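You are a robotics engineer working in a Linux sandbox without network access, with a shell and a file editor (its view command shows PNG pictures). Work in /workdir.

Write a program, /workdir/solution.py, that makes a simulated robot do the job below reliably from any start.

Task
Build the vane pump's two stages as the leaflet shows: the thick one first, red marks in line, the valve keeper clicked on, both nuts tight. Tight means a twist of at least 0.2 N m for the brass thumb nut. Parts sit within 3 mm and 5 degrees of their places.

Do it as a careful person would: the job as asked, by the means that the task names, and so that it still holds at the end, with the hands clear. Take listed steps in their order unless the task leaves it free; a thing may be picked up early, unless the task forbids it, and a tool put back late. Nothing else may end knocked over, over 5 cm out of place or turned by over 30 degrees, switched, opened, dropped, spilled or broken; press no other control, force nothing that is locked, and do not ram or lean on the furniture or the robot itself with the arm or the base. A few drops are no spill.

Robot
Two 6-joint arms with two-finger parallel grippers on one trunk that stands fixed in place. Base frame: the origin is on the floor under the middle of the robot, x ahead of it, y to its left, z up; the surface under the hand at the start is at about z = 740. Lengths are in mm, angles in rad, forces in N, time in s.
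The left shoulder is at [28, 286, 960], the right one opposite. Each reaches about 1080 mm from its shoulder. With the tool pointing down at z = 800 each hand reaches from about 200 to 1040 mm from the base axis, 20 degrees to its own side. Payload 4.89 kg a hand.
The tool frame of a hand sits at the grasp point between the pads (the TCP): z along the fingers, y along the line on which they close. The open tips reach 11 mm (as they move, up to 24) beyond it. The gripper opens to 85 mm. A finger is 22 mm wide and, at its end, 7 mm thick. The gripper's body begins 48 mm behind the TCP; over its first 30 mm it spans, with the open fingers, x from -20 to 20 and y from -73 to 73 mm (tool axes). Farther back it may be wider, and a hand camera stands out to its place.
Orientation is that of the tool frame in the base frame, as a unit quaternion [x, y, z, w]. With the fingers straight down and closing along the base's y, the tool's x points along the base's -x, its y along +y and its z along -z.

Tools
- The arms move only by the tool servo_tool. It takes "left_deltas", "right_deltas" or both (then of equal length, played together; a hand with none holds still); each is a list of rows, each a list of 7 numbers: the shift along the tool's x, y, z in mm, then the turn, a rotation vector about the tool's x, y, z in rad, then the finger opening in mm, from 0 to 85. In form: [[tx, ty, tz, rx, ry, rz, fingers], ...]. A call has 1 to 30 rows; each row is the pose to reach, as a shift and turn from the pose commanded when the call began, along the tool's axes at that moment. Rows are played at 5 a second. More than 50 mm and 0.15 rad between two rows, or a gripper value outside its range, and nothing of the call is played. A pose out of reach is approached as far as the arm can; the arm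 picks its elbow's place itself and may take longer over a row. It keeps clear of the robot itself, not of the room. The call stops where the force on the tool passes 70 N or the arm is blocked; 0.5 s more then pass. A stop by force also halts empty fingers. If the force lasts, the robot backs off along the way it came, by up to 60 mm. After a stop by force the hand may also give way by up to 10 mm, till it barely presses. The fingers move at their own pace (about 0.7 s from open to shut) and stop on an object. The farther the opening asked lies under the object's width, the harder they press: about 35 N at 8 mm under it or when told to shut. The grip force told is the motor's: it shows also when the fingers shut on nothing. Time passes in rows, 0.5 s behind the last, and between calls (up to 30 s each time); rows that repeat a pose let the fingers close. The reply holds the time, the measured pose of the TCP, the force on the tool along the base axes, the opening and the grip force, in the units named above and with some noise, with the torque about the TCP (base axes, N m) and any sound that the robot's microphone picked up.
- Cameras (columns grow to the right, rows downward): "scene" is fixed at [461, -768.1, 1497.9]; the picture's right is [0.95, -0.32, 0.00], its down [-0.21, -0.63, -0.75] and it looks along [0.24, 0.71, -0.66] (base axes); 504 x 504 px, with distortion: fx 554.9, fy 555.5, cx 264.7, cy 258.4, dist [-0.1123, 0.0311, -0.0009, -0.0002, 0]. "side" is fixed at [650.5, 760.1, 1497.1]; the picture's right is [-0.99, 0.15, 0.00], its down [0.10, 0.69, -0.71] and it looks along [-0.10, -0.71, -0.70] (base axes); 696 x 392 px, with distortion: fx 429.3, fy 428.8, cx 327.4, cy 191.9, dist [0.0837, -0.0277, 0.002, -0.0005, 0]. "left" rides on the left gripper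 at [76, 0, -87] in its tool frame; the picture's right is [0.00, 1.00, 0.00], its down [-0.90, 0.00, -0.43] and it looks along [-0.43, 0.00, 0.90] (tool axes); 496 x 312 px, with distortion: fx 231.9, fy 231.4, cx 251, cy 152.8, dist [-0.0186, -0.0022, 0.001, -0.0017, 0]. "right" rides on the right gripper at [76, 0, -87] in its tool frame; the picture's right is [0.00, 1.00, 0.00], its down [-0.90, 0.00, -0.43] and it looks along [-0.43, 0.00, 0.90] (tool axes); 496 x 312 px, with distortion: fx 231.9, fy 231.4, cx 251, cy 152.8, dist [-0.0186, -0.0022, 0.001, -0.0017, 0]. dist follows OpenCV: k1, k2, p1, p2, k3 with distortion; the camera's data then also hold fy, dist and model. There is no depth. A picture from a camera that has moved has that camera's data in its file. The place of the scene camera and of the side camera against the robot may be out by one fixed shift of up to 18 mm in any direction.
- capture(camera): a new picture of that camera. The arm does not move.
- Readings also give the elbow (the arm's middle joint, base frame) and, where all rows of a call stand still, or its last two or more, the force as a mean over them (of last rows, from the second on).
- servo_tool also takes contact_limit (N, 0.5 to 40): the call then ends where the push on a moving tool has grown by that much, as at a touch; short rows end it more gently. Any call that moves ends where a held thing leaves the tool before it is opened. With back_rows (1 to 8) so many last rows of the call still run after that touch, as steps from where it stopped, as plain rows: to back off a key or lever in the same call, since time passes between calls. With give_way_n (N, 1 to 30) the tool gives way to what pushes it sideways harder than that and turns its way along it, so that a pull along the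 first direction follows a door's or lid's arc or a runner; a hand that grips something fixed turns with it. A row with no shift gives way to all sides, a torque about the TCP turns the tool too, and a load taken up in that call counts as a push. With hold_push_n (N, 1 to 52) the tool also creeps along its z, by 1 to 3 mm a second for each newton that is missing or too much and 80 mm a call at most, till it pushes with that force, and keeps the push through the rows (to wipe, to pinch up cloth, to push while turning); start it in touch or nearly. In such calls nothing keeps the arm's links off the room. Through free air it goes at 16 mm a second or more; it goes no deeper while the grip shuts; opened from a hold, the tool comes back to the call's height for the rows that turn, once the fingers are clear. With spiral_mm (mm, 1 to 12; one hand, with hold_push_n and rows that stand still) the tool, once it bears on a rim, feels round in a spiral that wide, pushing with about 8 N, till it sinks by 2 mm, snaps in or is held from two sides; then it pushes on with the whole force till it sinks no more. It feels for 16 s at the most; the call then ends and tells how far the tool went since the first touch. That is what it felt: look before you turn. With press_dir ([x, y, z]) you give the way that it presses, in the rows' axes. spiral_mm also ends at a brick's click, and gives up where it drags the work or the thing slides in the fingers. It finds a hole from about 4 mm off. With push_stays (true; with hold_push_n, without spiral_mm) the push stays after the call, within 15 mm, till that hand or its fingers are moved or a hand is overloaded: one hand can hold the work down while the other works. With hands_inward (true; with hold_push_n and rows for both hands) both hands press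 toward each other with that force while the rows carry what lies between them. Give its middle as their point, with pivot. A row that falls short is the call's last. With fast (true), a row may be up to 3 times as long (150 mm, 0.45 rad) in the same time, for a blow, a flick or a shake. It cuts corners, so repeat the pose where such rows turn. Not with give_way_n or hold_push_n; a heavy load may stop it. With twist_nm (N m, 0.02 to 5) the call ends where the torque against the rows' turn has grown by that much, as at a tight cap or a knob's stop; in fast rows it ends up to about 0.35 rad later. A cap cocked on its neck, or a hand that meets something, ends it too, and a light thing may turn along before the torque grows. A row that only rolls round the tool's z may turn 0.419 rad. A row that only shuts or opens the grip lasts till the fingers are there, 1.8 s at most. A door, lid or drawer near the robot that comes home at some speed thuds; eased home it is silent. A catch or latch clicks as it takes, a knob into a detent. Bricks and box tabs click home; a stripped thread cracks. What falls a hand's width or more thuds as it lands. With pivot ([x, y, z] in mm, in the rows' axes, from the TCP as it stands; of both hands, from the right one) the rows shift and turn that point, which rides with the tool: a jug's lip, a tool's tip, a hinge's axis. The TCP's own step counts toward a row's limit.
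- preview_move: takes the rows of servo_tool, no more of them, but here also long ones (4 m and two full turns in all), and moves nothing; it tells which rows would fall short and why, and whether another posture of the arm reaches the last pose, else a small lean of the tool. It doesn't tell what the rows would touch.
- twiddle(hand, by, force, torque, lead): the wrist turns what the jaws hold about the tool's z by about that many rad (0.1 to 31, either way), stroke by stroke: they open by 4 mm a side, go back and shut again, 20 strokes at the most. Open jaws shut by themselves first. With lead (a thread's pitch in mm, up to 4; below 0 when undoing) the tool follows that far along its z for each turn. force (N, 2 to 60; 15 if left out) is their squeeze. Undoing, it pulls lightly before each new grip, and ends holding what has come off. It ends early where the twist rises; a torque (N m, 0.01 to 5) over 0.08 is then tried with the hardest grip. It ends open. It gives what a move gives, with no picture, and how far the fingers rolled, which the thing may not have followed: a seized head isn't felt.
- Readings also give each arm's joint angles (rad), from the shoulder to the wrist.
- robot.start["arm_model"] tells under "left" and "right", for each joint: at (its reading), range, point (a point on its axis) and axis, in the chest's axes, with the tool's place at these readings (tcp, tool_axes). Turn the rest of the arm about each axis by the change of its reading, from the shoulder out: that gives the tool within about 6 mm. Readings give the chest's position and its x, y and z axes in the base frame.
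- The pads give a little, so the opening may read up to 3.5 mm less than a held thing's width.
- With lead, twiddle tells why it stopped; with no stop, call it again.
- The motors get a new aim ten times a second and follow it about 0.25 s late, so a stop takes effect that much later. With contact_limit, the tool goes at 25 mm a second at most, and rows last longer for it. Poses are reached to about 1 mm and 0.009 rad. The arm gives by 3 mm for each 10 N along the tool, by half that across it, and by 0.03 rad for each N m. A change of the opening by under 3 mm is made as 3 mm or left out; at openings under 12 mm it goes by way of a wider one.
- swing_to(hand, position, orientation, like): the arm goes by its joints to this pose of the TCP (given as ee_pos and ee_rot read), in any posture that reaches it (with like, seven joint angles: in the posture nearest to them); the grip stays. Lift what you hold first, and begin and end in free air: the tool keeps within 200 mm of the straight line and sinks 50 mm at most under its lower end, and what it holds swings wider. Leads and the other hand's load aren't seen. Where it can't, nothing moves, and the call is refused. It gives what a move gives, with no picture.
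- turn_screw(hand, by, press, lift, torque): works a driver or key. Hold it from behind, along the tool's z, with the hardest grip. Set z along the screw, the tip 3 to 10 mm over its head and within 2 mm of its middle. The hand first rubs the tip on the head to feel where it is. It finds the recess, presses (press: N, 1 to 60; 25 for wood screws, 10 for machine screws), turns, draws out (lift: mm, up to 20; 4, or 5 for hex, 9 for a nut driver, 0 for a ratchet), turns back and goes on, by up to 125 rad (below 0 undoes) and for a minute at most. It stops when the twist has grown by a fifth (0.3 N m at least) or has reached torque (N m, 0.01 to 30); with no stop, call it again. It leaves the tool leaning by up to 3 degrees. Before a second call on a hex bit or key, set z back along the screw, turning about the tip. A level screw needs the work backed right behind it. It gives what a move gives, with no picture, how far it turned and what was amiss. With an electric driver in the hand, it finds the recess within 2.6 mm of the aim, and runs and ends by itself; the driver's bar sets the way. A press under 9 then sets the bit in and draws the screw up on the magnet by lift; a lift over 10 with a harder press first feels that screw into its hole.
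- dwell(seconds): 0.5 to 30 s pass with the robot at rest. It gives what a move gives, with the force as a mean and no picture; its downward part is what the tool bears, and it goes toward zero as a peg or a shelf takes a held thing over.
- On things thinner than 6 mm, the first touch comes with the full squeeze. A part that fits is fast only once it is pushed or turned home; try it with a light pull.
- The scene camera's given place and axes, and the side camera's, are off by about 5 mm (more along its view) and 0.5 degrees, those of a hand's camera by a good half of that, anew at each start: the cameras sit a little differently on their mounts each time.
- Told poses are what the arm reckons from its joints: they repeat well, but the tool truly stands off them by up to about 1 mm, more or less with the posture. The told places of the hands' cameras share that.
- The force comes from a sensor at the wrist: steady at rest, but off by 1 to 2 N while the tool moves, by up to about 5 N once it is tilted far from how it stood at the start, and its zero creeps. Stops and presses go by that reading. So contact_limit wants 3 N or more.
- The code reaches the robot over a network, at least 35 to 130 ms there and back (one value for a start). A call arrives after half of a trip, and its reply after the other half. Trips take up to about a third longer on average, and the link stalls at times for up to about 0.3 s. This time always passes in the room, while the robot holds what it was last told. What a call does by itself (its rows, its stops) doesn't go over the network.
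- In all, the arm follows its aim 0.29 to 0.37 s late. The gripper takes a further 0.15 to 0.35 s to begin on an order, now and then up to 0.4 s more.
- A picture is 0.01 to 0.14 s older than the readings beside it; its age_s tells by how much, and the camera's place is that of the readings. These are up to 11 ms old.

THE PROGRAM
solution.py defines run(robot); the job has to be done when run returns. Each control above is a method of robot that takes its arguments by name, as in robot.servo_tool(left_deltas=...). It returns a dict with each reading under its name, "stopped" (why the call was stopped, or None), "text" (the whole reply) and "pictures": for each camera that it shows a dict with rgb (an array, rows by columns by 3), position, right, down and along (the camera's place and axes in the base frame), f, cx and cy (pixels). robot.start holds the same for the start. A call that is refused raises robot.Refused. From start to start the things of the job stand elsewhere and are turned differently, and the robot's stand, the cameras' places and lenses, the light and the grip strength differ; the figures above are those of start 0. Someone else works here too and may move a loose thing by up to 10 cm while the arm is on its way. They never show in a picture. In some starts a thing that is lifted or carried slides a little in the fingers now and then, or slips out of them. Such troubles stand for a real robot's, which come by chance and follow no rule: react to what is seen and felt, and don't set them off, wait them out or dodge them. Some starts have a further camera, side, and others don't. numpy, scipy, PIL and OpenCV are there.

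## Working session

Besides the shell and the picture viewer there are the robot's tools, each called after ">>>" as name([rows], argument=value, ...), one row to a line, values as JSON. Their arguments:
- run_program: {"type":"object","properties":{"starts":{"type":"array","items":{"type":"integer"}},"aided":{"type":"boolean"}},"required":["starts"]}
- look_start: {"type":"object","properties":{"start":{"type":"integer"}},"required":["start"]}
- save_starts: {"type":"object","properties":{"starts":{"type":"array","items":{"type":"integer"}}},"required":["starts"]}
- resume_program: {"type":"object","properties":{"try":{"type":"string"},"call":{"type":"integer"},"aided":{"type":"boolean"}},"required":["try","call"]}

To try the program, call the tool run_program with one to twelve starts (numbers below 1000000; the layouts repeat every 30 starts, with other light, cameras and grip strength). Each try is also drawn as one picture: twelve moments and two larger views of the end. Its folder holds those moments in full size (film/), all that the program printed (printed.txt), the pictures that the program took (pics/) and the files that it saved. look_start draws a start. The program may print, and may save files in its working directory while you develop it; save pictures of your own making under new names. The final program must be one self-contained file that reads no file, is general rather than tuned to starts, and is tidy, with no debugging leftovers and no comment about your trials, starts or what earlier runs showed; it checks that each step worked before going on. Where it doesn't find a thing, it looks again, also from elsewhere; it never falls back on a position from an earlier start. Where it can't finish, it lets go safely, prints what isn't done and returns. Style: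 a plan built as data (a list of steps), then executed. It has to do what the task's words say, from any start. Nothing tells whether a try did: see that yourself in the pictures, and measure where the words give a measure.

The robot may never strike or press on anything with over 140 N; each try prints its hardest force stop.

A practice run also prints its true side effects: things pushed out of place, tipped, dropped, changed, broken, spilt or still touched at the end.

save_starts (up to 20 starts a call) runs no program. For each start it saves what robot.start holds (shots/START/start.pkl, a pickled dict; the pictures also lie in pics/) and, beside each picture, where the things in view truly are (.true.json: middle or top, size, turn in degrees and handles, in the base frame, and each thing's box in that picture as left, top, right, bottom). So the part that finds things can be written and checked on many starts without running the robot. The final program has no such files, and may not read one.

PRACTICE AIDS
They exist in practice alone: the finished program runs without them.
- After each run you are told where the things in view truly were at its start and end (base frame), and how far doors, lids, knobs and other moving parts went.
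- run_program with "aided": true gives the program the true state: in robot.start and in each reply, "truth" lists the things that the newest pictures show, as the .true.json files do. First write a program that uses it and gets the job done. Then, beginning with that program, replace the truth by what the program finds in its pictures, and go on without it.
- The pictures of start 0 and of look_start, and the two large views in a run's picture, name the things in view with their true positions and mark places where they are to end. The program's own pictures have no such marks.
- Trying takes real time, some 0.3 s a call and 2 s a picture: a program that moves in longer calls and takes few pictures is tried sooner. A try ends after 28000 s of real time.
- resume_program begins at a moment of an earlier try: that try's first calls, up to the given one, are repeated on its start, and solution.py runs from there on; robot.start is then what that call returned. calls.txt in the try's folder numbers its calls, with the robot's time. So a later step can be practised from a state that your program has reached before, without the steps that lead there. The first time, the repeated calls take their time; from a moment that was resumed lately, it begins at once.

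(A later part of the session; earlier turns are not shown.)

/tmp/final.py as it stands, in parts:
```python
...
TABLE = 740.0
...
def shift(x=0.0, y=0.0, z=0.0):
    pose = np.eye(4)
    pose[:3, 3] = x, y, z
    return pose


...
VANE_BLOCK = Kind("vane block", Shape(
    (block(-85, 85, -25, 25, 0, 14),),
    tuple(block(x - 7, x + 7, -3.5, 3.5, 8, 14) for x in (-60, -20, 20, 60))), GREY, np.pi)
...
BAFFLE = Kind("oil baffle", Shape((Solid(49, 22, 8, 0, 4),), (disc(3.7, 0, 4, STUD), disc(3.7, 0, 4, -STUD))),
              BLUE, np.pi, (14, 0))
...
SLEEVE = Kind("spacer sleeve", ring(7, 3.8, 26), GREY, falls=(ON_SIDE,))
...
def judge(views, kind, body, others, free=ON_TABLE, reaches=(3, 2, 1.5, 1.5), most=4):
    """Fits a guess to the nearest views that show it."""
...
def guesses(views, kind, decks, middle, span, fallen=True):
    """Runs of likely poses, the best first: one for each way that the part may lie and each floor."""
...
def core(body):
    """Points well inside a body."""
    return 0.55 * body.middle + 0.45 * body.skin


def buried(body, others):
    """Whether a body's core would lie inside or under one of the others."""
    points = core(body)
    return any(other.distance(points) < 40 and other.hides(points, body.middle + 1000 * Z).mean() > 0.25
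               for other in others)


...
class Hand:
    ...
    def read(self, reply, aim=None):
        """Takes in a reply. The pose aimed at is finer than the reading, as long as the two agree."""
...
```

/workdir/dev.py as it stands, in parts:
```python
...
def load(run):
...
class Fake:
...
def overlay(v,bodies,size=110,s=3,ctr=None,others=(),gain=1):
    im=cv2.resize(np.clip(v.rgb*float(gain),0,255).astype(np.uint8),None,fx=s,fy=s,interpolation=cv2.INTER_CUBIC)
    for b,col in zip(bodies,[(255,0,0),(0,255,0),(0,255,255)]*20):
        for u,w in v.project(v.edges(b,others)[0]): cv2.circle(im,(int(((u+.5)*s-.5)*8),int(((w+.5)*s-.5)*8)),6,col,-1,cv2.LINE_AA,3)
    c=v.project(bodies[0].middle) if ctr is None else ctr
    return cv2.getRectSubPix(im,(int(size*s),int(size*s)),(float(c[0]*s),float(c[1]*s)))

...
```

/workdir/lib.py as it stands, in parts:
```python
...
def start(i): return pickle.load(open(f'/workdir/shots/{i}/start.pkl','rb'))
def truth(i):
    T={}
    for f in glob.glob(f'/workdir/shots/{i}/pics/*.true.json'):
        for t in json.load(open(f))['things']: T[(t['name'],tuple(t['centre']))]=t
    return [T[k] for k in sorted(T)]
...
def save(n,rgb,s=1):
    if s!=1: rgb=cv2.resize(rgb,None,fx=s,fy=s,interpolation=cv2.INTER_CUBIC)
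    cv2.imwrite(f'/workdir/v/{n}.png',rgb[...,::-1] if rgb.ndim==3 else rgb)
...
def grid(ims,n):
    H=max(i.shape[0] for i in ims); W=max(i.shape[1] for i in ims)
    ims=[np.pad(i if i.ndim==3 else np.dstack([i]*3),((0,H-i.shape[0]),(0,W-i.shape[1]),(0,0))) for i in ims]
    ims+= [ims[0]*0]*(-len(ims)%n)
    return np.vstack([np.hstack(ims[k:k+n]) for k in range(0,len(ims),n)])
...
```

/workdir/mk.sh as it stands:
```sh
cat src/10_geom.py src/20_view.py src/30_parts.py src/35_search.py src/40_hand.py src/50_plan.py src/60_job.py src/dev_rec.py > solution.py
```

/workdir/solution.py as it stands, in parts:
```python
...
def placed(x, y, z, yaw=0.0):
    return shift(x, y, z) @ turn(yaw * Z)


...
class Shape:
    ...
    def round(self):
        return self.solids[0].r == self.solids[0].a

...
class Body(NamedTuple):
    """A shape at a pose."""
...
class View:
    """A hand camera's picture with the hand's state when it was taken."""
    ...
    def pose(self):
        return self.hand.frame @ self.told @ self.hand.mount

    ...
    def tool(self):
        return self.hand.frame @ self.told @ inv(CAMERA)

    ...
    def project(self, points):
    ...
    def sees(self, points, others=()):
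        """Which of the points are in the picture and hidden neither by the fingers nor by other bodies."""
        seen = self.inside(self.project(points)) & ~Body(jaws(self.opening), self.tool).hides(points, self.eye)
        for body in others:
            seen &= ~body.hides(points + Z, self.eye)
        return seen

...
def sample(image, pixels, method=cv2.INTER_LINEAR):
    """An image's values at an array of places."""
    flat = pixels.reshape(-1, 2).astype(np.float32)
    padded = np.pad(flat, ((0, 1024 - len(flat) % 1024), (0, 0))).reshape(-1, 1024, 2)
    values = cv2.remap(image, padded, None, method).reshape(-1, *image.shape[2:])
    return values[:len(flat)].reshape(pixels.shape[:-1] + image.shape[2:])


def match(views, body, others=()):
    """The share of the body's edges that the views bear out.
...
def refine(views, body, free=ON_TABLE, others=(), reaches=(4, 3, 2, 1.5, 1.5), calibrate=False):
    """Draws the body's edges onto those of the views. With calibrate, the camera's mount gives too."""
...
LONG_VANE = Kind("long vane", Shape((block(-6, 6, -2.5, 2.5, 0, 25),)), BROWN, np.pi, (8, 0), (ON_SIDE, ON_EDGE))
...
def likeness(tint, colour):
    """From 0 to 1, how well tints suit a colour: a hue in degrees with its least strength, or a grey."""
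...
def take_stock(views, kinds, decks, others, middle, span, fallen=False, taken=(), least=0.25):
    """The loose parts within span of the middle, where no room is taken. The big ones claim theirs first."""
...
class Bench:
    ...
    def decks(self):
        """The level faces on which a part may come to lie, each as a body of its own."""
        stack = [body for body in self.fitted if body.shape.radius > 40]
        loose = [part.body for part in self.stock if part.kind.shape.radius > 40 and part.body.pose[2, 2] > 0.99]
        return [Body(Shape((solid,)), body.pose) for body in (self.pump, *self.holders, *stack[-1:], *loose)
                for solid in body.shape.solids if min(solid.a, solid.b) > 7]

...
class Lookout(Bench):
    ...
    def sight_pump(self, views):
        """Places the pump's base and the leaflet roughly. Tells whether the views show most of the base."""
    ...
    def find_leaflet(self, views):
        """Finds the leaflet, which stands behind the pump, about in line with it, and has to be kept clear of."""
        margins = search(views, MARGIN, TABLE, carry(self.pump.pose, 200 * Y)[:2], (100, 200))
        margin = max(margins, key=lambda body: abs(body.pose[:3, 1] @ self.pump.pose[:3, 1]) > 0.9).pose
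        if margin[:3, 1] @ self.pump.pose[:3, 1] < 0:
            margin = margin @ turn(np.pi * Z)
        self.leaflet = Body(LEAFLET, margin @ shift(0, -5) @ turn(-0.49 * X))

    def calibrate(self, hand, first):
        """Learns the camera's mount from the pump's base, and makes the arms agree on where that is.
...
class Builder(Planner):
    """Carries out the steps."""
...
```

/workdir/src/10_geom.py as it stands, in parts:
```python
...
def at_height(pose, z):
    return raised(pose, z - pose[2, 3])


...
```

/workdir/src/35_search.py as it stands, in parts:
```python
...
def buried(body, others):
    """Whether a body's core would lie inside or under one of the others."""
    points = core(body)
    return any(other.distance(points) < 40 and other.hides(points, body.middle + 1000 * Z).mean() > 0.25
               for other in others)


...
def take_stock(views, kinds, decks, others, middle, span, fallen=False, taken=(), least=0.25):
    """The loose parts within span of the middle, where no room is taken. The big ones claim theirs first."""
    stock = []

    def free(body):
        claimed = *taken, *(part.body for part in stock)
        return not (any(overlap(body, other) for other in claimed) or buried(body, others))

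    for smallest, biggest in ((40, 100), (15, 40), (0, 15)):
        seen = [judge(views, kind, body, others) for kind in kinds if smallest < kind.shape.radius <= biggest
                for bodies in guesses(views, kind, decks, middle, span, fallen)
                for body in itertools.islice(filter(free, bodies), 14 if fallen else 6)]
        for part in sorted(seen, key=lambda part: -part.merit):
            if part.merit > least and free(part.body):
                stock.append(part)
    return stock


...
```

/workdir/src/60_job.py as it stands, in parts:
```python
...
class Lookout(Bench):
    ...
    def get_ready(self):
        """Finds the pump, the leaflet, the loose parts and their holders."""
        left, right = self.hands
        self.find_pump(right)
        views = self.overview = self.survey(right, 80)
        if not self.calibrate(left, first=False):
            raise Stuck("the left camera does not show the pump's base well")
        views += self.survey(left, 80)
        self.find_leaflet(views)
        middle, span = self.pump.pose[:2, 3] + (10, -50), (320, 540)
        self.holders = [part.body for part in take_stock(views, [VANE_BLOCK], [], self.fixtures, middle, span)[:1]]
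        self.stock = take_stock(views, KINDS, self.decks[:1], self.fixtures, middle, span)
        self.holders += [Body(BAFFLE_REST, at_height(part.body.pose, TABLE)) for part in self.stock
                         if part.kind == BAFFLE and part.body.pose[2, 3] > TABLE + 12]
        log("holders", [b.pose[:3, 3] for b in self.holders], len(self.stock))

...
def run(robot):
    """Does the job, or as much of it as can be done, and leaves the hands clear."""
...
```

View /workdir/runs/059_start119/film.png

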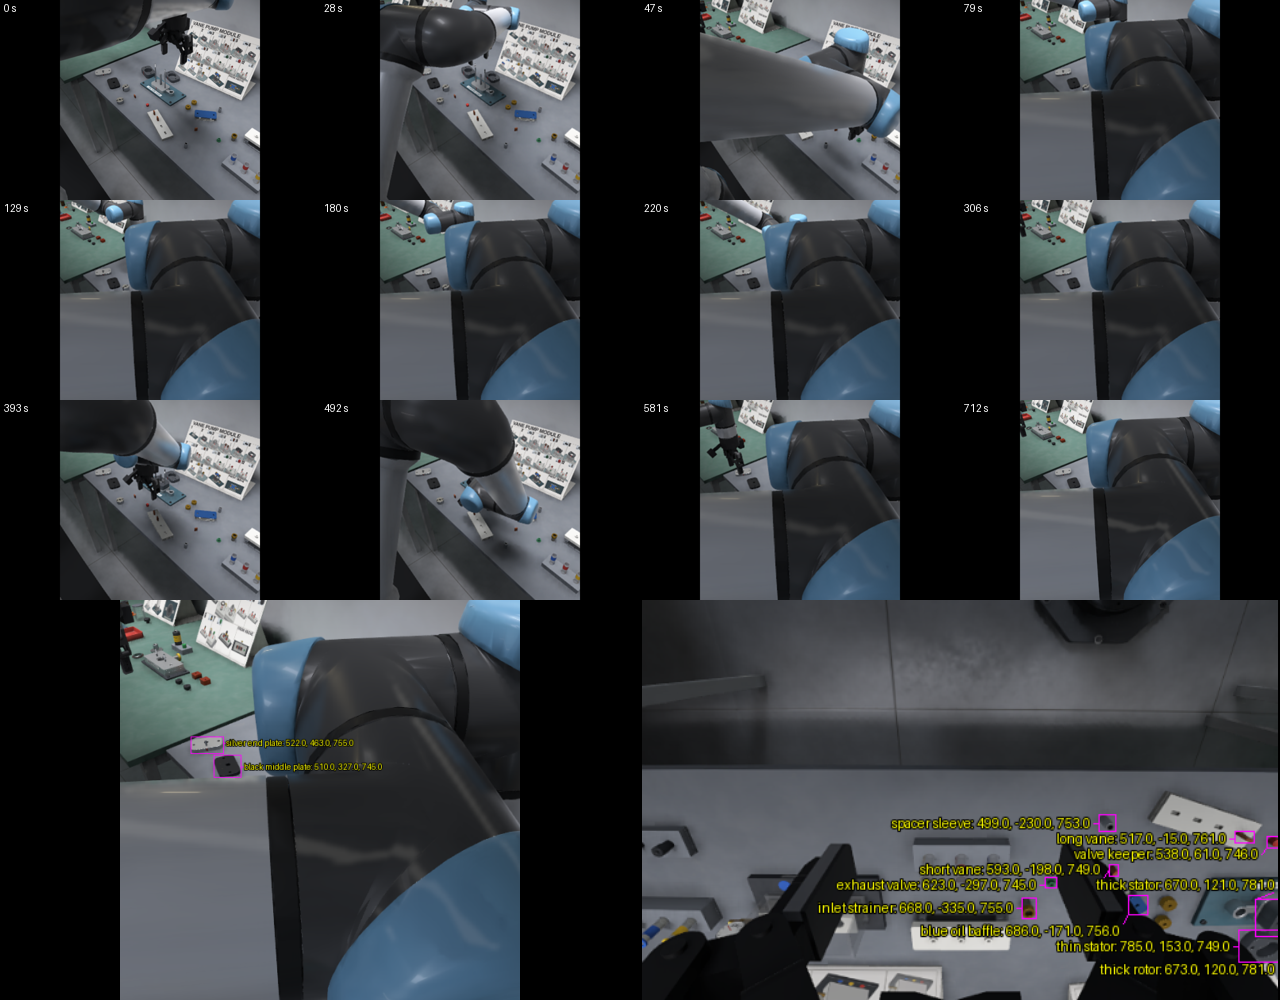

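```bash
cd /workdir && sh mk.sh && cat > pv.py <<'E'
import solution as S, numpy as np, glob, json, cv2, pickle
from dev import Fake, overlay
from lib import grid, save
S.log=lambda *a,**k:None
base=pickle.load(open('/workdir/shots/94/start.pkl','rb'))
def pic(png):
    p=json.load(open(png[:-4]+'.json')); p['rgb']=cv2.imread(png)[...,::-1].copy(); return p
def job_of(run):
    """job calibrated from a run's saved pictures, and all its views by picture number"""
    d=glob.glob(f'/workdir/runs/{run}')[0]+'/pics'
    job=S.Builder(Fake(base)); job.robot.note=lambda *a,**k:None
    H={h.side:h for h in job.hands}
    assert job.sight_pump([S.View(h,pic(f'{d}/000_{h.side}.png')) for h in job.hands])
    V=[]
    for f in sorted(glob.glob(d+'/*.png'),key=lambda f:int(f.split('/')[-1].split('_')[0])):
        n,c=f.split('/')[-1][:-4].split('_'); n=int(n)
        if n and c in H: v=S.View(H[c],pic(f)); v.n=n; V.append(v)
    for side in ('right','left'):
        it=iter([v for v in V if v.hand.side==side]); job.look_from=lambda *a: next(it)
        assert job.calibrate(H[side],side=='right')
    R=[v for v in V if v.hand.side=='right']; L=[v for v in V if v.hand.side=='left']
    job.overview=[v for v in R[5:] if v.n<L[0].n]
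    for v in L[5:]:
        if abs(v.tool[2,3]-935)>3 or v.tool[2,2]>-0.999: break
        job.overview.append(v)
    job.find_leaflet(job.overview)
    return job,V
E
cat > t73.py <<'E'
from pv import *
job,V=job_of('059_start119')
print(job.pump.pose[:3,3],[v.n for v in job.overview])
views=job.overview
middle, span = job.pump.pose[:2, 3] + (10, -50), (320, 540)
blocks=S.take_stock(views,[S.VANE_BLOCK],[],job.fixtures,middle,span); print([(p.body.pose[:3,3].round(),round(p.merit,2)) for p in blocks])
job.holders=[p.body for p in blocks[:1]]
st=S.take_stock(views,S.KINDS,job.decks[:1],job.fixtures,middle,span)
for p in st: print(p.kind.name,p.body.middle.round(),round(p.merit,2))
ims=[]
for xy in ((517,-15),(505,-53)):
    b=S.Body(S.LONG_VANE.shape,S.placed(*xy,748,np.radians(-107)))
    for v in V:
        if v.sees(b.face,job.fixtures).mean()>0.6 and np.linalg.norm(v.eye-b.middle)<330:
            r=S.refine([v],b,others=job.fixtures)
            t=S.sample(v.tint,v.project(r.face))
            print(xy,v.n,v.hand.side,'match',round(S.match([v],r,job.fixtures),2),'like',round(float(S.likeness(t,S.BROWN).mean()),2),'hue',np.degrees(np.arctan2(t[:,1],t[:,0])).mean().round(),'str',np.linalg.norm(t[:,:2],axis=1).mean().round(2),'br',t[:,2].mean().round(2),S.sample(v.smooth,v.project(r.face)).mean(0).round())
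            if xy[0]==517: ims.append(cv2.getRectSubPix(cv2.resize(v.rgb,None,fx=4,fy=4,interpolation=cv2.INTER_CUBIC),(240,240),tuple(map(float,v.project(b.middle)*4))))
save('a',grid(ims[:24],6))
E
python3 t73.py
```

```text
[669.39927419 119.4388112  740.        ] [18, 21, 23, 25, 28, 30, 33, 35, 37, 55, 58, 60, 62, 65, 67]
[(array([499., -73., 741.]), np.float64(0.66))]
oil baffle [ 685. -171.  756.] 0.76
thin stator [784. 153. 749.] 0.71
thick stator [710. 276. 753.] 0.67
end plate [520. 463. 747.] 0.62
middle plate [507. 327. 746.] 0.51
thick rotor [530. 233. 753.] 0.62
thin rotor [454. 170. 750.] 0.61
thumb nut [712. -78. 749.] 0.78
thumb nut [666. -83. 748.] 0.78
valve keeper [537.  61. 746.] 0.74
inlet strainer [ 668. -336.  756.] 0.73
spacer sleeve [ 498. -231.  754.] 0.55
short vane [529. 151. 749.] 0.55
short vane [ 593. -198.  749.] 0.53
exhaust valve [ 622. -298.  746.] 0.49
spacer sleeve [ 760. -195.  753.] 0.47
(517, -15) 7 right match 0.57 like 0.97 hue 18.0 str 0.48 br 0.87 [119.  86.  73.]
(517, -15) 18 right match 0.56 like 0.94 hue 20.0 str 0.48 br 0.54 [64. 46. 37.]
(517, -15) 21 right match 0.56 like 0.97 hue 17.0 str 0.45 br 0.82 [111.  81.  70.]
(517, -15) 28 right match 0.61 like 0.98 hue 18.0 str 0.51 br 0.98 [108.  77.  64.]
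(517, -15) 30 right match 0.52 like 0.97 hue 19.0 str 0.52 br 0.87 [105.  75.  61.]
(517, -15) 44 left match 0.55 like 0.97 hue 18.0 str 0.48 br 0.89 [113.  79.  67.]
(517, -15) 99 left match 0.69 like 0.99 hue 18.0 str 0.55 br 0.96 [136.  90.  73.]
(517, -15) 103 left match 0.68 like 1.0 hue 19.0 str 0.62 br 0.98 [127.  82.  64.]
(517, -15) 129 left match 0.69 like 0.99 hue 18.0 str 0.56 br 0.97 [138.  91.  74.]
(517, -15) 152 right match 0.53 like 0.98 hue 18.0 str 0.52 br 0.86 [99. 69. 57.]
(517, -15) 155 right match 0.62 like 0.97 hue 18.0 str 0.5 br 1.02 [129.  93.  78.]
(517, -15) 161 right match 0.55 like 0.96 hue 17.0 str 0.45 br 0.81 [118.  86.  74.]
(517, -15) 163 right match 0.55 like 0.93 hue 18.0 str 0.46 br 0.53 [62. 44. 37.]
(517, -15) 187 right match 0.52 like 0.98 hue 19.0 str 0.51 br 0.5 [79. 54. 43.]
(517, -15) 198 right match 0.59 like 0.98 hue 18.0 str 0.5 br 0.95 [109.  79.  66.]
(517, -15) 211 right match 0.45 like 0.98 hue 19.0 str 0.56 br 0.33 [45. 28. 20.]
(517, -15) 213 right match 0.58 like 0.99 hue 19.0 str 0.58 br 0.88 [109.  74.  59.]
(517, -15) 215 right match 0.58 like 0.99 hue 17.0 str 0.52 br 0.85 [108.  75.  62.]
(517, -15) 217 right match 0.68 like 1.0 hue 19.0 str 0.69 br 0.57 [78. 48. 33.]
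(517, -15) 219 right match 0.6 like 1.0 hue 18.0 str 0.65 br 0.76 [104.  67.  50.]
(517, -15) 222 right match 0.67 like 0.98 hue 17.0 str 0.59 br 0.8 [111.  74.  58.]
(517, -15) 224 right match 0.58 like 0.99 hue 17.0 str 0.6 br 0.86 [98. 64. 50.]
(517, -15) 227 right match 0.75 like 0.98 hue 18.0 str 0.52 br 1.0 [103.  73.  60.]
(517, -15) 233 right match 0.59 like 0.7 hue 21.0 str 0.4 br 1.05 [92. 74. 66.]
(517, -15) 235 right match 0.67 like 0.87 hue 16.0 str 0.46 br 0.92 [115.  82.  70.]
(517, -15) 246 right match 0.42 like 0.99 hue 20.0 str 0.54 br 0.35 [43. 28. 20.]
(517, -15) 249 right match 0.59 like 0.99 hue 18.0 str 0.56 br 0.83 [104.  71.  56.]
(517, -15) 251 right match 0.29 like 0.86 hue 18.0 str 0.42 br 0.57 [75. 54. 46.]
(517, -15) 253 right match 0.69 like 0.99 hue 18.0 str 0.6 br 0.46 [55. 35. 25.]
(517, -15) 255 right match 0.58 like 0.99 hue 19.0 str 0.64 br 0.38 [55. 33. 23.]
(517, -15) 257 right match 0.71 like 0.96 hue 17.0 str 0.54 br 0.72 [94. 64. 52.]
(517, -15) 260 right match 0.63 like 1.0 hue 18.0 str 0.61 br 0.76 [85. 56. 43.]
(517, -15) 262 right match 0.54 like 0.93 hue 18.0 str 0.47 br 0.52 [65. 46. 38.]
(517, -15) 264 right match 0.57 like 0.97 hue 17.0 str 0.46 br 0.81 [120.  87.  75.]
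(517, -15) 271 right match 0.61 like 0.97 hue 17.0 str 0.5 br 1.0 [128.  91.  78.]
(517, -15) 273 right match 0.52 like 0.96 hue 19.0 str 0.5 br 0.87 [110.  79.  65.]
(517, -15) 315 right match 0.51 like 0.98 hue 18.0 str 0.49 br 0.5 [67. 46. 38.]
(517, -15) 326 right match 0.6 like 0.97 hue 18.0 str 0.49 br 0.95 [130.  95.  80.]
(517, -15) 339 right match 0.44 like 0.99 hue 19.0 str 0.53 br 0.37 [50. 33. 24.]
(517, -15) 341 right match 0.58 like 1.0 hue 18.0 str 0.59 br 0.82 [94. 63. 49.]
(517, -15) 343 right match 0.27 like 0.87 hue 19.0 str 0.43 br 0.57 [78. 56. 48.]
(517, -15) 345 right match 0.67 like 0.99 hue 18.0 str 0.6 br 0.47 [58. 37. 28.]
(517, -15) 347 right match 0.59 like 0.99 hue 19.0 str 0.65 br 0.38 [52. 32. 21.]
(517, -15) 349 right match 0.71 like 0.95 hue 18.0 str 0.54 br 0.74 [96. 66. 54.]
(517, -15) 351 right match 0.64 like 1.0 hue 18.0 str 0.63 br 0.75 [77. 50. 38.]
(505, -53) 18 right match 0.54 like 0.96 hue 19.0 str 0.5 br 0.53 [63. 44. 35.]
(505, -53) 21 right match 0.67 like 0.97 hue 18.0 str 0.48 br 0.79 [108.  77.  66.]
(505, -53) 28 right match 0.6 like 0.97 hue 17.0 str 0.5 br 0.98 [107.  76.  65.]
(505, -53) 30 right match 0.53 like 0.96 hue 19.0 str 0.5 br 0.73 [89. 63. 52.]
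(505, -53) 99 left match 0.7 like 0.99 hue 18.0 str 0.57 br 0.92 [132.  86.  68.]
(505, -53) 129 left match 0.71 like 0.99 hue 18.0 str 0.58 br 0.91 [132.  86.  68.]
(505, -53) 152 right match 0.53 like 0.97 hue 19.0 str 0.5 br 0.72 [83. 59. 48.]
(505, -53) 155 right match 0.59 like 0.96 hue 17.0 str 0.47 br 1.01 [126.  92.  79.]
(505, -53) 161 right match 0.66 like 0.97 hue 18.0 str 0.48 br 0.76 [112.  80.  68.]
(505, -53) 163 right match 0.54 like 0.97 hue 19.0 str 0.52 br 0.5 [62. 42. 33.]
(505, -53) 187 right match 0.59 like 0.96 hue 18.0 str 0.48 br 0.54 [83. 58. 48.]
(505, -53) 198 right match 0.53 like 0.97 hue 18.0 str 0.49 br 0.9 [103.  74.  63.]
(505, -53) 200 right match 0.53 like 0.97 hue 19.0 str 0.51 br 1.02 [114.  82.  68.]
(505, -53) 211 right match 0.39 like 0.98 hue 19.0 str 0.56 br 0.36 [49. 31. 23.]
(505, -53) 213 right match 0.57 like 0.99 hue 18.0 str 0.56 br 0.79 [99. 67. 53.]
(505, -53) 215 right match 0.29 like 0.88 hue 19.0 str 0.45 br 0.59 [73. 52. 44.]
(505, -53) 217 right match 0.68 like 0.99 hue 18.0 str 0.59 br 0.47 [61. 39. 30.]
(505, -53) 219 right match 0.64 like 1.0 hue 20.0 str 0.68 br 0.41 [59. 36. 24.]
(505, -53) 222 right match 0.72 like 0.96 hue 18.0 str 0.54 br 0.69 [94. 65. 52.]
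(505, -53) 224 right match 0.68 like 0.99 hue 18.0 str 0.59 br 0.74 [83. 56. 43.]
(505, -53) 227 right match 0.68 like 0.96 hue 18.0 str 0.52 br 0.59 [61. 43. 34.]
(505, -53) 233 right match 0.31 like 0.82 hue 19.0 str 0.45 br 0.31 [31. 21. 16.]
(505, -53) 246 right match 0.15 like 0.0 hue 56.0 str 0.05 br 0.74 [63. 66. 66.]
(505, -53) 249 right match 0.16 like 0.0 hue 43.0 str 0.08 br 1.52 [141. 145. 144.]
(505, -53) 251 right match 0.44 like 0.0 hue 44.0 str 0.07 br 0.72 [73. 75. 75.]
(505, -53) 253 right match 0.14 like 0.0 hue 41.0 str 0.08 br 1.21 [101. 104. 104.]
(505, -53) 255 right match 0.1 like 0.0 hue 46.0 str 0.07 br 0.91 [88. 92. 92.]
(505, -53) 257 right match 0.03 like 0.0 hue 40.0 str 0.07 br 1.27 [123. 126. 126.]
(505, -53) 260 right match 0.03 like 0.0 hue 44.0 str 0.07 br 1.22 [ 98. 101. 101.]
(505, -53) 262 right match 0.17 like 0.0 hue 46.0 str 0.07 br 1.07 [101. 104. 104.]
(505, -53) 264 right match 0.17 like 0.0 hue 39.0 str 0.09 br 1.22 [141. 143. 143.]
(505, -53) 271 right match 0.4 like 0.0 hue 41.0 str 0.08 br 1.09 [107. 110. 110.]
(505, -53) 273 right match 0.1 like 0.0 hue 41.0 str 0.08 br 1.44 [139. 141. 141.]
(505, -53) 315 right match 0.08 like 0.0 hue 43.0 str 0.08 br 1.05 [105. 108. 107.]
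(505, -53) 326 right match 0.54 like 0.0 hue 43.0 str 0.08 br 1.02 [109. 112. 112.]
(505, -53) 328 right match 0.15 like 0.0 hue 42.0 str 0.08 br 1.94 [166. 169. 168.]
(505, -53) 339 right match 0.16 like 0.0 hue 52.0 str 0.05 br 0.75 [72. 75. 75.]
(505, -53) 341 right match 0.19 like 0.0 hue 42.0 str 0.09 br 1.54 [128. 131. 130.]
(505, -53) 343 right match 0.47 like 0.0 hue 43.0 str 0.07 br 0.74 [78. 80. 80.]
(505, -53) 345 right match 0.23 like 0.0 hue 43.0 str 0.08 br 1.16 [102. 105. 104.]
(505, -53) 347 right match 0.09 like 0.0 hue 45.0 str 0.07 br 0.92 [85. 88. 88.]
(505, -53) 349 right match 0.01 like 0.0 hue 41.0 str 0.07 br 1.29 [125. 129. 129.]
(505, -53) 351 right match 0.03 like 0.0 hue 44.0 str 0.07 br 1.21 [88. 91. 90.]
```

```bash
cd /workdir && cat > t74.py <<'E'
from pv import *
job,V=job_of('059_start119')
views=job.overview
middle, span = job.pump.pose[:2, 3] + (10, -50), (320, 540)
blk=S.take_stock(views,[S.VANE_BLOCK],[],job.fixtures,middle,span)[0].body
print(blk.pose[:3,3])
b=S.Body(S.LONG_VANE.shape,S.placed(517,-15,748,np.radians(-107)))
print(S.buried(b,[blk]), S.buried(b,[S.Body(blk.shape,S.at_height(blk.pose,740))]), np.unique(S.core(b)[:,2].round(2)))
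E
python3 t74.py; sed -n '/^class Body/,$p' src/10_geom.py; cat reg.py | head -40
```

```text
[498.79508837 -73.13858361 740.99184333]
True False [754.88 760.5  766.12]
class Body(NamedTuple):
    """A shape at a pose."""
    shape: Shape
    pose: np.ndarray

    @property
    def middle(self):
        return carry(self.pose, self.shape.middle)

    @property
    def skin(self):
        return carry(self.pose, self.shape.skin)

    @property
    def face(self):
        """Points of the first solid that show its colour from above: on its top, or half way along if it lies."""
        first = self.shape.solids[0]
        return carry(self.pose, self.shape.face - (first.z1 - first.z0) * (1 - np.round(self.pose[2, 2])) / 2 * Z)

    @property
    def sunk(self):
        """Whether it would reach into the table."""
        return self.skin[:, 2].min() < TABLE - 5

    @property
    def deck(self):
        """The height of the first solid's top, on which other things may come to lie."""
        return self.pose[2, 3] + self.shape.solids[0].z1

    def beside(self, point):
        """How far a point lies outside that solid's outline."""
        return self.shape.solids[0].across(carry(inv(self.pose), point))

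    def hides(self, points, eye):
        back = inv(self.pose)
        return self.shape.hides(carry(back, points), carry(back, eye))

    def distance(self, points, far=40.0):
        """Signed distance of the nearest of the points, up to far."""
        points, skin = carry(inv(self.pose), points), self.shape.skin
        points = points[((points > skin.min(0) - far) & (points < skin.max(0) + far)).all(1)]
        return min(solid.distance(points).min(initial=far) for solid in self.shape.solids) if len(points) else far

    def gap(self, others, far=40.0):
        """The least room between this body and the others, up to far."""
        skin, least = self.skin, far
        for other in others:
            if norm(skin - other.pose[:3, 3], axis=1).min() < np.hypot(other.shape.radius, other.shape.height) + far:
                least = min(least, other.distance(skin, far), self.distance(other.skin, far))
        return least


def tip_reach(opening):
    """How far the finger tips reach beyond the TCP; they swing on an arc."""
    return np.sqrt(57.15 ** 2 - (opening / 2 - 5.1) ** 2) - 32.2


@cache
def jaws(opening):
    """Pads, fingers, links and palm in the tool frame."""
    tip, half = tip_reach(opening), opening / 2
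    pieces = (11, 7, tip - 12, tip), (11, 14, tip - 42, tip - 12), (14, 32, -48, tip - 42)
    fingers = (block(-wide, wide, side * half, side * (half + thick), back, front)
               for side in (1, -1) for wide, thick, back, front in pieces)
    return Shape((*fingers, block(-15.5, 15.5, -73, 73, -62, -48)))


@cache
def gripper(opening):
    """The jaws with the hand's body, its camera and the wrist."""
    return Shape((*jaws(opening).solids, block(-20, 20, -73, 73, -78, -62), Solid(38, 60, 36, -170, -78),
                  block(45, 100, -24, 24, -125, -70), disc(60, -300, -170)))
# reg.py PATTERN OUT : identify on the recorded inspections that are out of the ordinary
import sys, glob, pickle, numpy as np, solution as S
from dev import *
from multiprocessing import Pool
def cases(run):
    D=load_set(run); job=D['job']
    for c in D['cases']:
        if c['label']!='inspect': continue
        guess=S.Body(c['kind'].shape,c['pose']); word=c['name'].split()[-1]
        T=[t for t in c['truth'] if word in t['name'] and np.linalg.norm(np.array(t['centre'])-guess.middle)<30]
        if T and T[0]['tilt']<3 and S.tilt_of(guess)<3: continue
        job.fitted=[] if run<'022' else [S.Body(s.kind.shape,job.pump.pose@S.shift(*s.seat)) for s in S.PLAN[:[s.kind for s in S.PLAN].index(c['kind'])]]
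        for v in c['views']: v.overlook([job.pump,*job.fitted])
        yield job,c,S.Part(c['kind'],guess,0.3)
def verdict(c,seen):
    word=seen.kind.name.split()[-1]; mid=S.carry(seen.body.pose,[0,0,seen.kind.shape.height/2])
    T=sorted([t for t in c['truth'] if word in t['name']],key=lambda t:np.linalg.norm(np.array(t['centre'])-mid))
    if not T or np.linalg.norm(np.array(T[0]['centre'])-mid)>25: return 'ghost',None
    t=T[0]; d=np.linalg.norm(np.array(t['centre'])-mid); e=abs(t['tilt']-S.tilt_of(seen.body))
    if seen.kind.reversible: e=min(e,abs(180-t['tilt']-S.tilt_of(seen.body)))
    return ('true' if d<(5 if t['tilt']<3 or seen.kind.shape.radius<40 else 12) and e<14 and seen.kind.name.split()[0] in t['name'] else 'wrong'),t['tilt']
def work(run):
    out=[]
    for job,c,part in cases(run):
        V=c['views'][:3]; h=job.handicaps(part)
        seen,lead=S.identify(V,part,h,job.decks,job.fixtures)
        if seen.merit>0.15 and lead<0.1 and seen.kind.shape.radius<40 and len(c['views'])>3:
            V=c['views']; seen,lead=S.identify(V,seen,h,job.decks,job.fixtures)
        out.append(dict(run=run,n=c['n'],name=seen.kind.name,pose=seen.body.pose,merit=seen.merit,lead=lead,views=len(V),tilt=S.tilt_of(seen.body),verdict=verdict(c,seen)))
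    return out
if __name__=='__main__':
    runs=[f.split('/')[-1][:-4] for p in sys.argv[1].split(',') for f in sorted(glob.glob(f'sets/{p}*.pkl'))]
    with Pool(2) as p: R=sum(p.map(work,runs,1),[])
    pickle.dump(R,open(sys.argv[2],'wb'))
    for v in ('true','wrong','ghost'):
        m=np.array([r['merit'] for r in R if r['verdict'][0]==v]); print(v,len(m),np.histogram(m,[-1,.2,.27,.3,.35,.4,.45,.5,1])[0])
```

```bash
cd /workdir && python3 - <<'E'
p='src/35_search.py'; s=open(p).read()
s=s.replace('''    """Whether a body's core would lie inside or under one of the others."""
    points = core(body)
''','''    """Whether a body's core would lie inside or under one of the others, even if its height is a little out."""
    points = core(body) + 1.5 * Z
''')
open(p,'w').write(s)
p='src/60_job.py'; s=open(p).read()
old='''        self.holders = [part.body for part in take_stock(views, [VANE_BLOCK], [], self.fixtures, middle, span)[:1]]
'''
new='''        self.holders = [Body(part.body.shape, at_height(part.body.pose, TABLE))
                        for part in take_stock(views, [VANE_BLOCK], [], self.fixtures, middle, span)[:1]]
'''
assert old in s; s=s.replace(old,new)
old="if part.kind == BAFFLE and part.body.pose[2, 3] > TABLE + 12]"; assert old in s
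s=s.replace(old,"if part.kind == BAFFLE and part.body.pose[2, 3] > TABLE + 7]")
open(p,'w').write(s)
E
sh mk.sh; cat > t75.py <<'E'
from pv import *
import sys, collections, lib
from multiprocessing import Pool
def work(run):
    try:
        job,V=job_of(run); views=job.overview; n=int(run.split('start')[1])
        middle, span = job.pump.pose[:2, 3] + (10, -50), (320, 540)
        blocks=S.take_stock(views,[S.VANE_BLOCK],[],job.fixtures,middle,span)
        job.holders=[S.Body(p.body.shape,S.at_height(p.body.pose,740)) for p in blocks[:1]]
        st=S.take_stock(views,S.KINDS,job.decks[:1],job.fixtures,middle,span)
        want=collections.Counter(s.kind.name for s in S.PLAN); got=collections.Counter(p.kind.name for p in st)
        T=lib.truth(n%30); err=[]
        for p in st:
            c=[np.hypot(*(np.array(t['centre'])-p.body.middle)[:2]) for t in T if all(w in t['name'] for w in p.kind.name.split())]
            if c and p.kind.name!='thumb nut': err.append((round(min(c),1),p.kind.name,round(p.merit,2)))
        low=min(st,key=lambda p:p.merit)
        return f"{run} views {len(views)} pump {job.pump.pose[:2,3].round(1)} blocks {[(round(p.merit,2),round(p.body.pose[2,3],1)) for p in blocks]} missing {dict(want-got)} extra {dict(got-want)} low {low.kind.name} {low.merit:.2f} far {sorted(err)[-2:]}".replace('np.float64','')
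    except Exception as e: return f'{run} ERR {e!r}'
if __name__=='__main__':
    runs=[d.split('/')[-1] for p in sys.argv[1:] for d in sorted(glob.glob(f'runs/{p}*'))]
    with Pool(2) as p:
        for r in p.imap(work,runs): print(r,flush=True)
E
export OMP_NUM_THREADS=1 OPENBLAS_NUM_THREADS=1; time python3 t75.py 059 056 055 053 > o1.txt; cat o1.txt
```

```text
Still running in the background as job /tmp/bash_jobs.1000/e1c5fbbfbadd (pid 15770).
```

```bash
cd /workdir && cat o1.txt | cut -c5-
```

```text
start116 views 15 pump [669.  20.] blocks [((0.69), (740.7))] missing {} extra {} low spacer sleeve 0.43 far [((1.8), 'end plate', (0.72)), ((1.9), 'thin rotor', (0.63))]
start117 views 15 pump [569.5 120.2] blocks [((0.72), (740.6))] missing {} extra {} low spacer sleeve 0.51 far [((0.9), 'oil baffle', (0.72)), ((1.0), 'thin stator', (0.74))]
start118 views 15 pump [619.8  20. ] blocks [((0.73), (740.3))] missing {} extra {} low spacer sleeve 0.48 far [((0.9), 'thick rotor', (0.66)), ((0.9), 'thick stator', (0.71))]
start119 views 15 pump [669.4 119.4] blocks [((0.66), (741.0))] missing {} extra {} low spacer sleeve 0.47 far [((2.4), 'end plate', (0.62)), ((2.9), 'middle plate', (0.51))]
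start120 views 15 pump [670.   19.9] blocks [((0.66), (740.3))] missing {} extra {} low short vane 0.52 far [((0.9), 'short vane', (0.52)), ((1.0), 'valve keeper', (0.72))]
start121 views 15 pump [669.9  19.5] blocks [((0.66), (740.5))] missing {} extra {} low spacer sleeve 0.41 far [((1.1), 'end plate', (0.68)), ((1.1), 'valve keeper', (0.72))]
start122 views 20 pump [719.2 119.5] blocks [((0.68), (740.6))] missing {} extra {} low spacer sleeve 0.51 far [((1.7), 'middle plate', (0.64)), ((1.8), 'valve keeper', (0.73))]
start123 views 15 pump [620.4  69.6] blocks [((0.74), (740.6))] missing {} extra {} low spacer sleeve 0.47 far [((1.2), 'spacer sleeve', (0.47)), ((1.4), 'valve keeper', (0.69))]
start124 views 15 pump [619.8 120.7] blocks [((0.64), (740.6))] missing {} extra {} low spacer sleeve 0.47 far [((1.2), 'valve keeper', (0.67)), ((1.4), 'long vane', (0.55))]
start125 views 15 pump [570.7  19.8] blocks [((0.67), (740.5))] missing {} extra {} low spacer sleeve 0.40 far [((1.0), 'thin rotor', (0.64)), ((1.1), 'inlet strainer', (0.73))]
start130 views 20 pump [770.3  69.9] blocks [((0.7), (740.6))] missing {} extra {} low spacer sleeve 0.48 far [((0.7), 'thin stator', (0.72)), ((0.8), 'spacer sleeve', (0.54))]
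start91 views 15 pump [668.9  20.6] blocks [((0.64), (740.0))] missing {} extra {} low spacer sleeve 0.42 far [((2.0), 'middle plate', (0.67)), ((2.1), 'thin stator', (0.73))]
start92 views 20 pump [720.1 119.2] blocks [((0.65), (740.5))] missing {} extra {} low short vane 0.45 far [((1.6), 'middle plate', (0.59)), ((1.6), 'thin stator', (0.69))]
start93 views 15 pump [620.   69.4] blocks [((0.72), (740.3))] missing {} extra {} low spacer sleeve 0.46 far [((1.6), 'short vane', (0.56)), ((1.6), 'valve keeper', (0.71))]
start94 ERR StopIteration()
start95 views 15 pump [570.1  19.6] blocks [((0.7), (740.5))] missing {} extra {} low spacer sleeve 0.41 far [((0.9), 'short vane', (0.57)), ((0.9), 'thick stator', (0.71))]
start96 views 15 pump [620.8  70.2] blocks [((0.67), (740.7))] missing {} extra {} low spacer sleeve 0.53 far [((1.3), 'inlet strainer', (0.64)), ((1.4), 'spacer sleeve', (0.53))]
start97 views 15 pump [669.8  19.9] blocks [((0.72), (740.7))] missing {} extra {} low spacer sleeve 0.45 far [((1.1), 'middle plate', (0.56)), ((1.1), 'thin rotor', (0.63))]
start98 views 15 pump [670.4  20.3] blocks [((0.71), (740.3))] missing {} extra {} low short vane 0.52 far [((0.9), 'long vane', (0.62)), ((1.0), 'short vane', (0.52))]
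start99 views 15 pump [669.8  19.3] blocks [((0.68), (740.2))] missing {} extra {} low long vane 0.56 far [((1.4), 'exhaust valve', (0.59)), ((1.6), 'valve keeper', (0.72))]
start81 views 20 pump [770.   19.5] blocks [((0.68), (740.6))] missing {} extra {} low short vane 0.52 far [((1.8), 'thin rotor', (0.67)), ((1.8), 'thin stator', (0.76))]
start82 views 15 pump [570.3  20.8] blocks [((0.74), (740.6))] missing {} extra {} low exhaust valve 0.53 far [((1.5), 'long vane', (0.62)), ((2.0), 'thick rotor', (0.6))]
start83 views 15 pump [620.4 118.9] blocks [((0.72), (740.0))] missing {} extra {} low spacer sleeve 0.40 far [((1.2), 'spacer sleeve', (0.53)), ((1.3), 'short vane', (0.49))]
start84 views 20 pump [719.6  70.1] blocks [((0.73), (740.7))] missing {} extra {} low spacer sleeve 0.46 far [((1.1), 'thick rotor', (0.64)), ((1.1), 'thin rotor', (0.68))]
start85 views 15 pump [570.   70.8] blocks [((0.69), (740.9))] missing {} extra {} low short vane 0.52 far [((1.1), 'thick rotor', (0.61)), ((1.6), 'middle plate', (0.67))]
start86 views 15 pump [669.4  19.9] blocks [((0.65), (740.3))] missing {} extra {} low spacer sleeve 0.45 far [((1.2), 'thick rotor', (0.5)), ((1.6), 'thin rotor', (0.59))]
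start87 views 15 pump [569.1 120.2] blocks [((0.74), (740.6))] missing {} extra {} low exhaust valve 0.52 far [((1.3), 'exhaust valve', (0.52)), ((1.3), 'short vane', (0.57))]
start88 views 15 pump [620.  21.] blocks [((0.66), (740.4))] missing {} extra {} low spacer sleeve 0.42 far [((1.6), 'thin rotor', (0.64)), ((1.8), 'end plate', (0.74))]
start89 views 15 pump [670.5 119.7] blocks [((0.64), (740.9))] missing {} extra {} low spacer sleeve 0.47 far [((1.5), 'inlet strainer', (0.68)), ((1.5), 'short vane', (0.52))]
start90 views 15 pump [670.1  20.5] blocks [((0.55), (740.5))] missing {} extra {} low exhaust valve 0.47 far [((1.3), 'thick rotor', (0.59)), ((1.6), 'thick stator', (0.69))]
start69 views 15 pump [670.7  19.2] blocks [((0.69), (740.4))] missing {} extra {} low exhaust valve 0.56 far [((1.4), 'exhaust valve', (0.56)), ((1.7), 'middle plate', (0.63))]
start70 views 20 pump [770.2  70.3] blocks [((0.68), (740.7))] missing {} extra {} low spacer sleeve 0.46 far [((1.1), 'spacer sleeve', (0.51)), ((1.2), 'thick stator', (0.72))]
start71 views 20 pump [769.9  18.8] blocks [((0.68), (740.3))] missing {'spacer sleeve': 1} extra {} low spacer sleeve 0.42 far [((1.7), 'spacer sleeve', (0.42)), ((1.8), 'end plate', (0.65))]
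start72 views 15 pump [569.6  70.4] blocks [((0.74), (740.5))] missing {} extra {} low spacer sleeve 0.53 far [((1.1), 'oil baffle', (0.74)), ((1.1), 'short vane', (0.55))]
start73 views 20 pump [769.8 120. ] blocks [((0.69), (740.4))] missing {} extra {} low spacer sleeve 0.43 far [((1.7), 'thin rotor', (0.68)), ((1.8), 'end plate', (0.64))]
start74 views 20 pump [720.  170.1] blocks [((0.63), (740.6))] missing {} extra {} low long vane 0.53 far [((1.4), 'thick rotor', (0.61)), ((1.6), 'end plate', (0.72))]
start75 views 15 pump [569.9 120.2] blocks [((0.71), (740.3))] missing {} extra {} low exhaust valve 0.53 far [((1.5), 'inlet strainer', (0.71)), ((1.5), 'short vane', (0.56))]
start76 views 15 pump [670.8  69.7] blocks [((0.75), (740.2))] missing {} extra {} low spacer sleeve 0.49 far [((1.5), 'exhaust valve', (0.53)), ((1.6), 'long vane', (0.62))]
start77 views 20 pump [719.9 -30.1] blocks [((0.65), (740.5))] missing {} extra {} low spacer sleeve 0.43 far [((0.8), 'valve keeper', (0.73)), ((0.9), 'middle plate', (0.63))]
start78 views 15 pump [669.8  20.9] blocks [((0.66), (740.4))] missing {} extra {} low spacer sleeve 0.48 far [((1.3), 'spacer sleeve', (0.48)), ((1.3), 'thick stator', (0.77))]
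start79 views 15 pump [619.6  70.2] blocks [((0.65), (740.6))] missing {} extra {} low short vane 0.41 far [((1.9), 'end plate', (0.66)), ((2.5), 'thick rotor', (0.57))]
start80 views 15 pump [620.3  19. ] blocks [((0.64), (740.1))] missing {} extra {} low spacer sleeve 0.44 far [((1.8), 'oil baffle', (0.7)), ((1.9), 'long vane', (0.55))]
```

```bash
cd /workdir && cat > t76.py <<'E'
from pv import *
import lib
job,V=job_of('053_start71')
views=job.overview
middle, span = job.pump.pose[:2, 3] + (10, -50), (320, 540)
job.holders=[p.body for p in S.take_stock(views,[S.VANE_BLOCK],[],job.fixtures,middle,span)[:1]]
st=S.take_stock(views,S.KINDS,job.decks[:1],job.fixtures,middle,span)
print([(p.kind.name,p.body.middle.round().tolist(),round(float(p.merit),2)) for p in st])
ims=[]
for t in lib.truth(11):
    if 'sleeve' in t['name']:
        b=S.Body(S.SLEEVE.shape,S.shift(*t['centre'][:2],740)); j=S.judge(views,S.SLEEVE,b,job.fixtures)
        print(t['centre'],j.merit,j.body.middle,S.buried(j.body,job.fixtures))
        G=list(S.guesses(views,S.SLEEVE,[],middle,span,False))[0]
        print([ (i,g.middle.round()) for i,g in enumerate(G) if np.linalg.norm(g.middle-b.middle)<8])
        for v in sorted(views,key=lambda v:np.linalg.norm(v.eye-b.middle))[:6]: ims.append(overlay(v,[b],70,3))
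save('a',grid(ims,6))
E
python3 t76.py; grep -n "sleeve" runs/053_start71/log.txt | head; grep -n seek runs/053_start71/log.txt | head
```

```text
[('oil baffle', [798.0, -215.0, 756.0], 0.78), ('thick stator', [775.0, 262.0, 753.0], 0.77), ('thin stator', [662.0, 162.0, 749.0], 0.71), ('end plate', [601.0, 293.0, 746.0], 0.65), ('middle plate', [646.0, -12.0, 745.0], 0.62), ('thick rotor', [735.0, 367.0, 753.0], 0.6), ('thin rotor', [898.0, 246.0, 748.0], 0.49), ('thumb nut', [877.0, -286.0, 748.0], 0.73), ('thumb nut', [900.0, -120.0, 748.0], 0.71), ('valve keeper', [665.0, -335.0, 745.0], 0.71), ('inlet strainer', [724.0, -416.0, 755.0], 0.67), ('long vane', [662.0, -200.0, 760.0], 0.56), ('long vane', [671.0, -161.0, 760.0], 0.54), ('short vane', [554.0, -163.0, 749.0], 0.52), ('short vane', [593.0, -108.0, 749.0], 0.52), ('exhaust valve', [883.0, -368.0, 745.0], 0.48), ('spacer sleeve', [906.0, -79.0, 753.0], 0.42)]
[906.0, -77.0, 753.0] 0.4213890750333089 [906.311744   -78.69536938 752.94299148] False
[(4, array([906., -79., 753.]))]
[913.0, 67.0, 753.0] 0.37062308567166957 [913.08470269  66.24212776 752.72903588] False
[(14, array([912.,  66., 753.]))]
147:===== spacer sleeve call 429
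148:inspect spacer sleeve 0.42 0 [906.6, -78.5, 753.0] lead 0.3 
157:===== spacer sleeve call 455
```

```bash
cd /workdir && sed -i 's/itertools.islice(filter(free, bodies), 14 if fallen else 6)/itertools.islice(filter(free, bodies), 14)/' src/35_search.py && grep -n "islice(filter" src/35_search.py && sh mk.sh && export OMP_NUM_THREADS=1 OPENBLAS_NUM_THREADS=1; time python3 t75.py 053_start7[0-4] 059_start119 059_start12[0-3] | cut -c5-200
```

```text
179:                for body in itertools.islice(filter(free, bodies), 14)]
start70 views 20 pump [770.2  70.3] blocks [((0.68), (740.7))] missing {} extra {} low spacer sleeve 0.46 far [((1.1), 'spacer sleeve', (0.51)), ((1.2), 'thick stator', (0.72))]
start71 views 20 pump [769.9  18.8] blocks [((0.68), (740.3))] missing {} extra {} low spacer sleeve 0.37 far [((1.7), 'spacer sleeve', (0.42)), ((1.8), 'end plate', (0.65))]
start72 views 15 pump [569.6  70.4] blocks [((0.74), (740.5))] missing {} extra {} low spacer sleeve 0.53 far [((1.1), 'oil baffle', (0.74)), ((1.1), 'short vane', (0.55))]
start73 views 20 pump [769.8 120. ] blocks [((0.69), (740.4))] missing {} extra {} low spacer sleeve 0.43 far [((1.7), 'thin rotor', (0.68)), ((1.8), 'end plate', (0.64))]
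start74 views 20 pump [720.  170.1] blocks [((0.63), (740.6))] missing {} extra {} low long vane 0.53 far [((1.4), 'thick rotor', (0.61)), ((1.6), 'end plate', (0.72))]
start119 views 15 pump [669.4 119.4] blocks [((0.66), (741.0))] missing {} extra {} low spacer sleeve 0.47 far [((2.4), 'end plate', (0.62)), ((2.9), 'middle plate', (0.51))]
start120 views 15 pump [670.   19.9] blocks [((0.66), (740.3))] missing {} extra {} low short vane 0.52 far [((0.9), 'short vane', (0.52)), ((1.0), 'valve keeper', (0.72))]
start121 views 15 pump [669.9  19.5] blocks [((0.66), (740.5))] missing {} extra {} low spacer sleeve 0.41 far [((1.1), 'end plate', (0.68)), ((1.1), 'valve keeper', (0.72))]
start122 views 20 pump [719.2 119.5] blocks [((0.68), (740.6))] missing {} extra {} low spacer sleeve 0.51 far [((1.7), 'middle plate', (0.64)), ((1.8), 'valve keeper', (0.73))]
start123 views 15 pump [620.4  69.6] blocks [((0.74), (740.6))] missing {} extra {} low spacer sleeve 0.47 far [((1.2), 'spacer sleeve', (0.47)), ((1.4), 'valve keeper', (0.69))]
real	4m56.575s
user	8m25.857s
sys	0m5.955s
```

```bash
cd /workdir && sh mk.sh && cp -r src old/src_060 && cat audit.sh sm.sh
```

```text
# audit.sh RUN : per drop, the number of calls and picks it took
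for d in runs/$1_start*; do awk -v d=$d '/^=====/{ if(h!="" && dr) printf "%s %-16s calls %4d holds %2d seeks %d inspects %d nohold %d stops %d\n", d, name, $NF-c0, ho, se, ins, nh, st; name=$2" "$3; c0=$NF; h=$0; dr=0; ho=0; se=0; ins=0; nh=0; st=0} /^SLIPPED/{dr++} /^hold/{ho++} /^seek/{se++} /^inspect/{ins++} /^NO HOLD/{nh++} /^descent stopped/{st++} END{ if(dr) printf "%s %-16s last       holds %2d seeks %d inspects %d nohold %d stops %d\n", d, name, ho, se, ins, nh, st}' $d/log.txt; done
# summary of a run's logs: only what is out of the ordinary
for d in runs/$1_start*; do echo "#### $d: $(tail -1 $d/printed.txt | cut -c1-110)"; awk '/^=====/{h=$0; p=0; next} /SLIPPED|DROP|seek|NO HOLD|IN THE WAY|descent stopped|\[.to.,/ { if(!p) print h; p=1 } p && !/^(descent \[|gauge|grip|lower|spiral|twiddle|press|mark|  !)/' $d/log.txt | cut -c1-${2:-190} | head -${3:-40}; done
```

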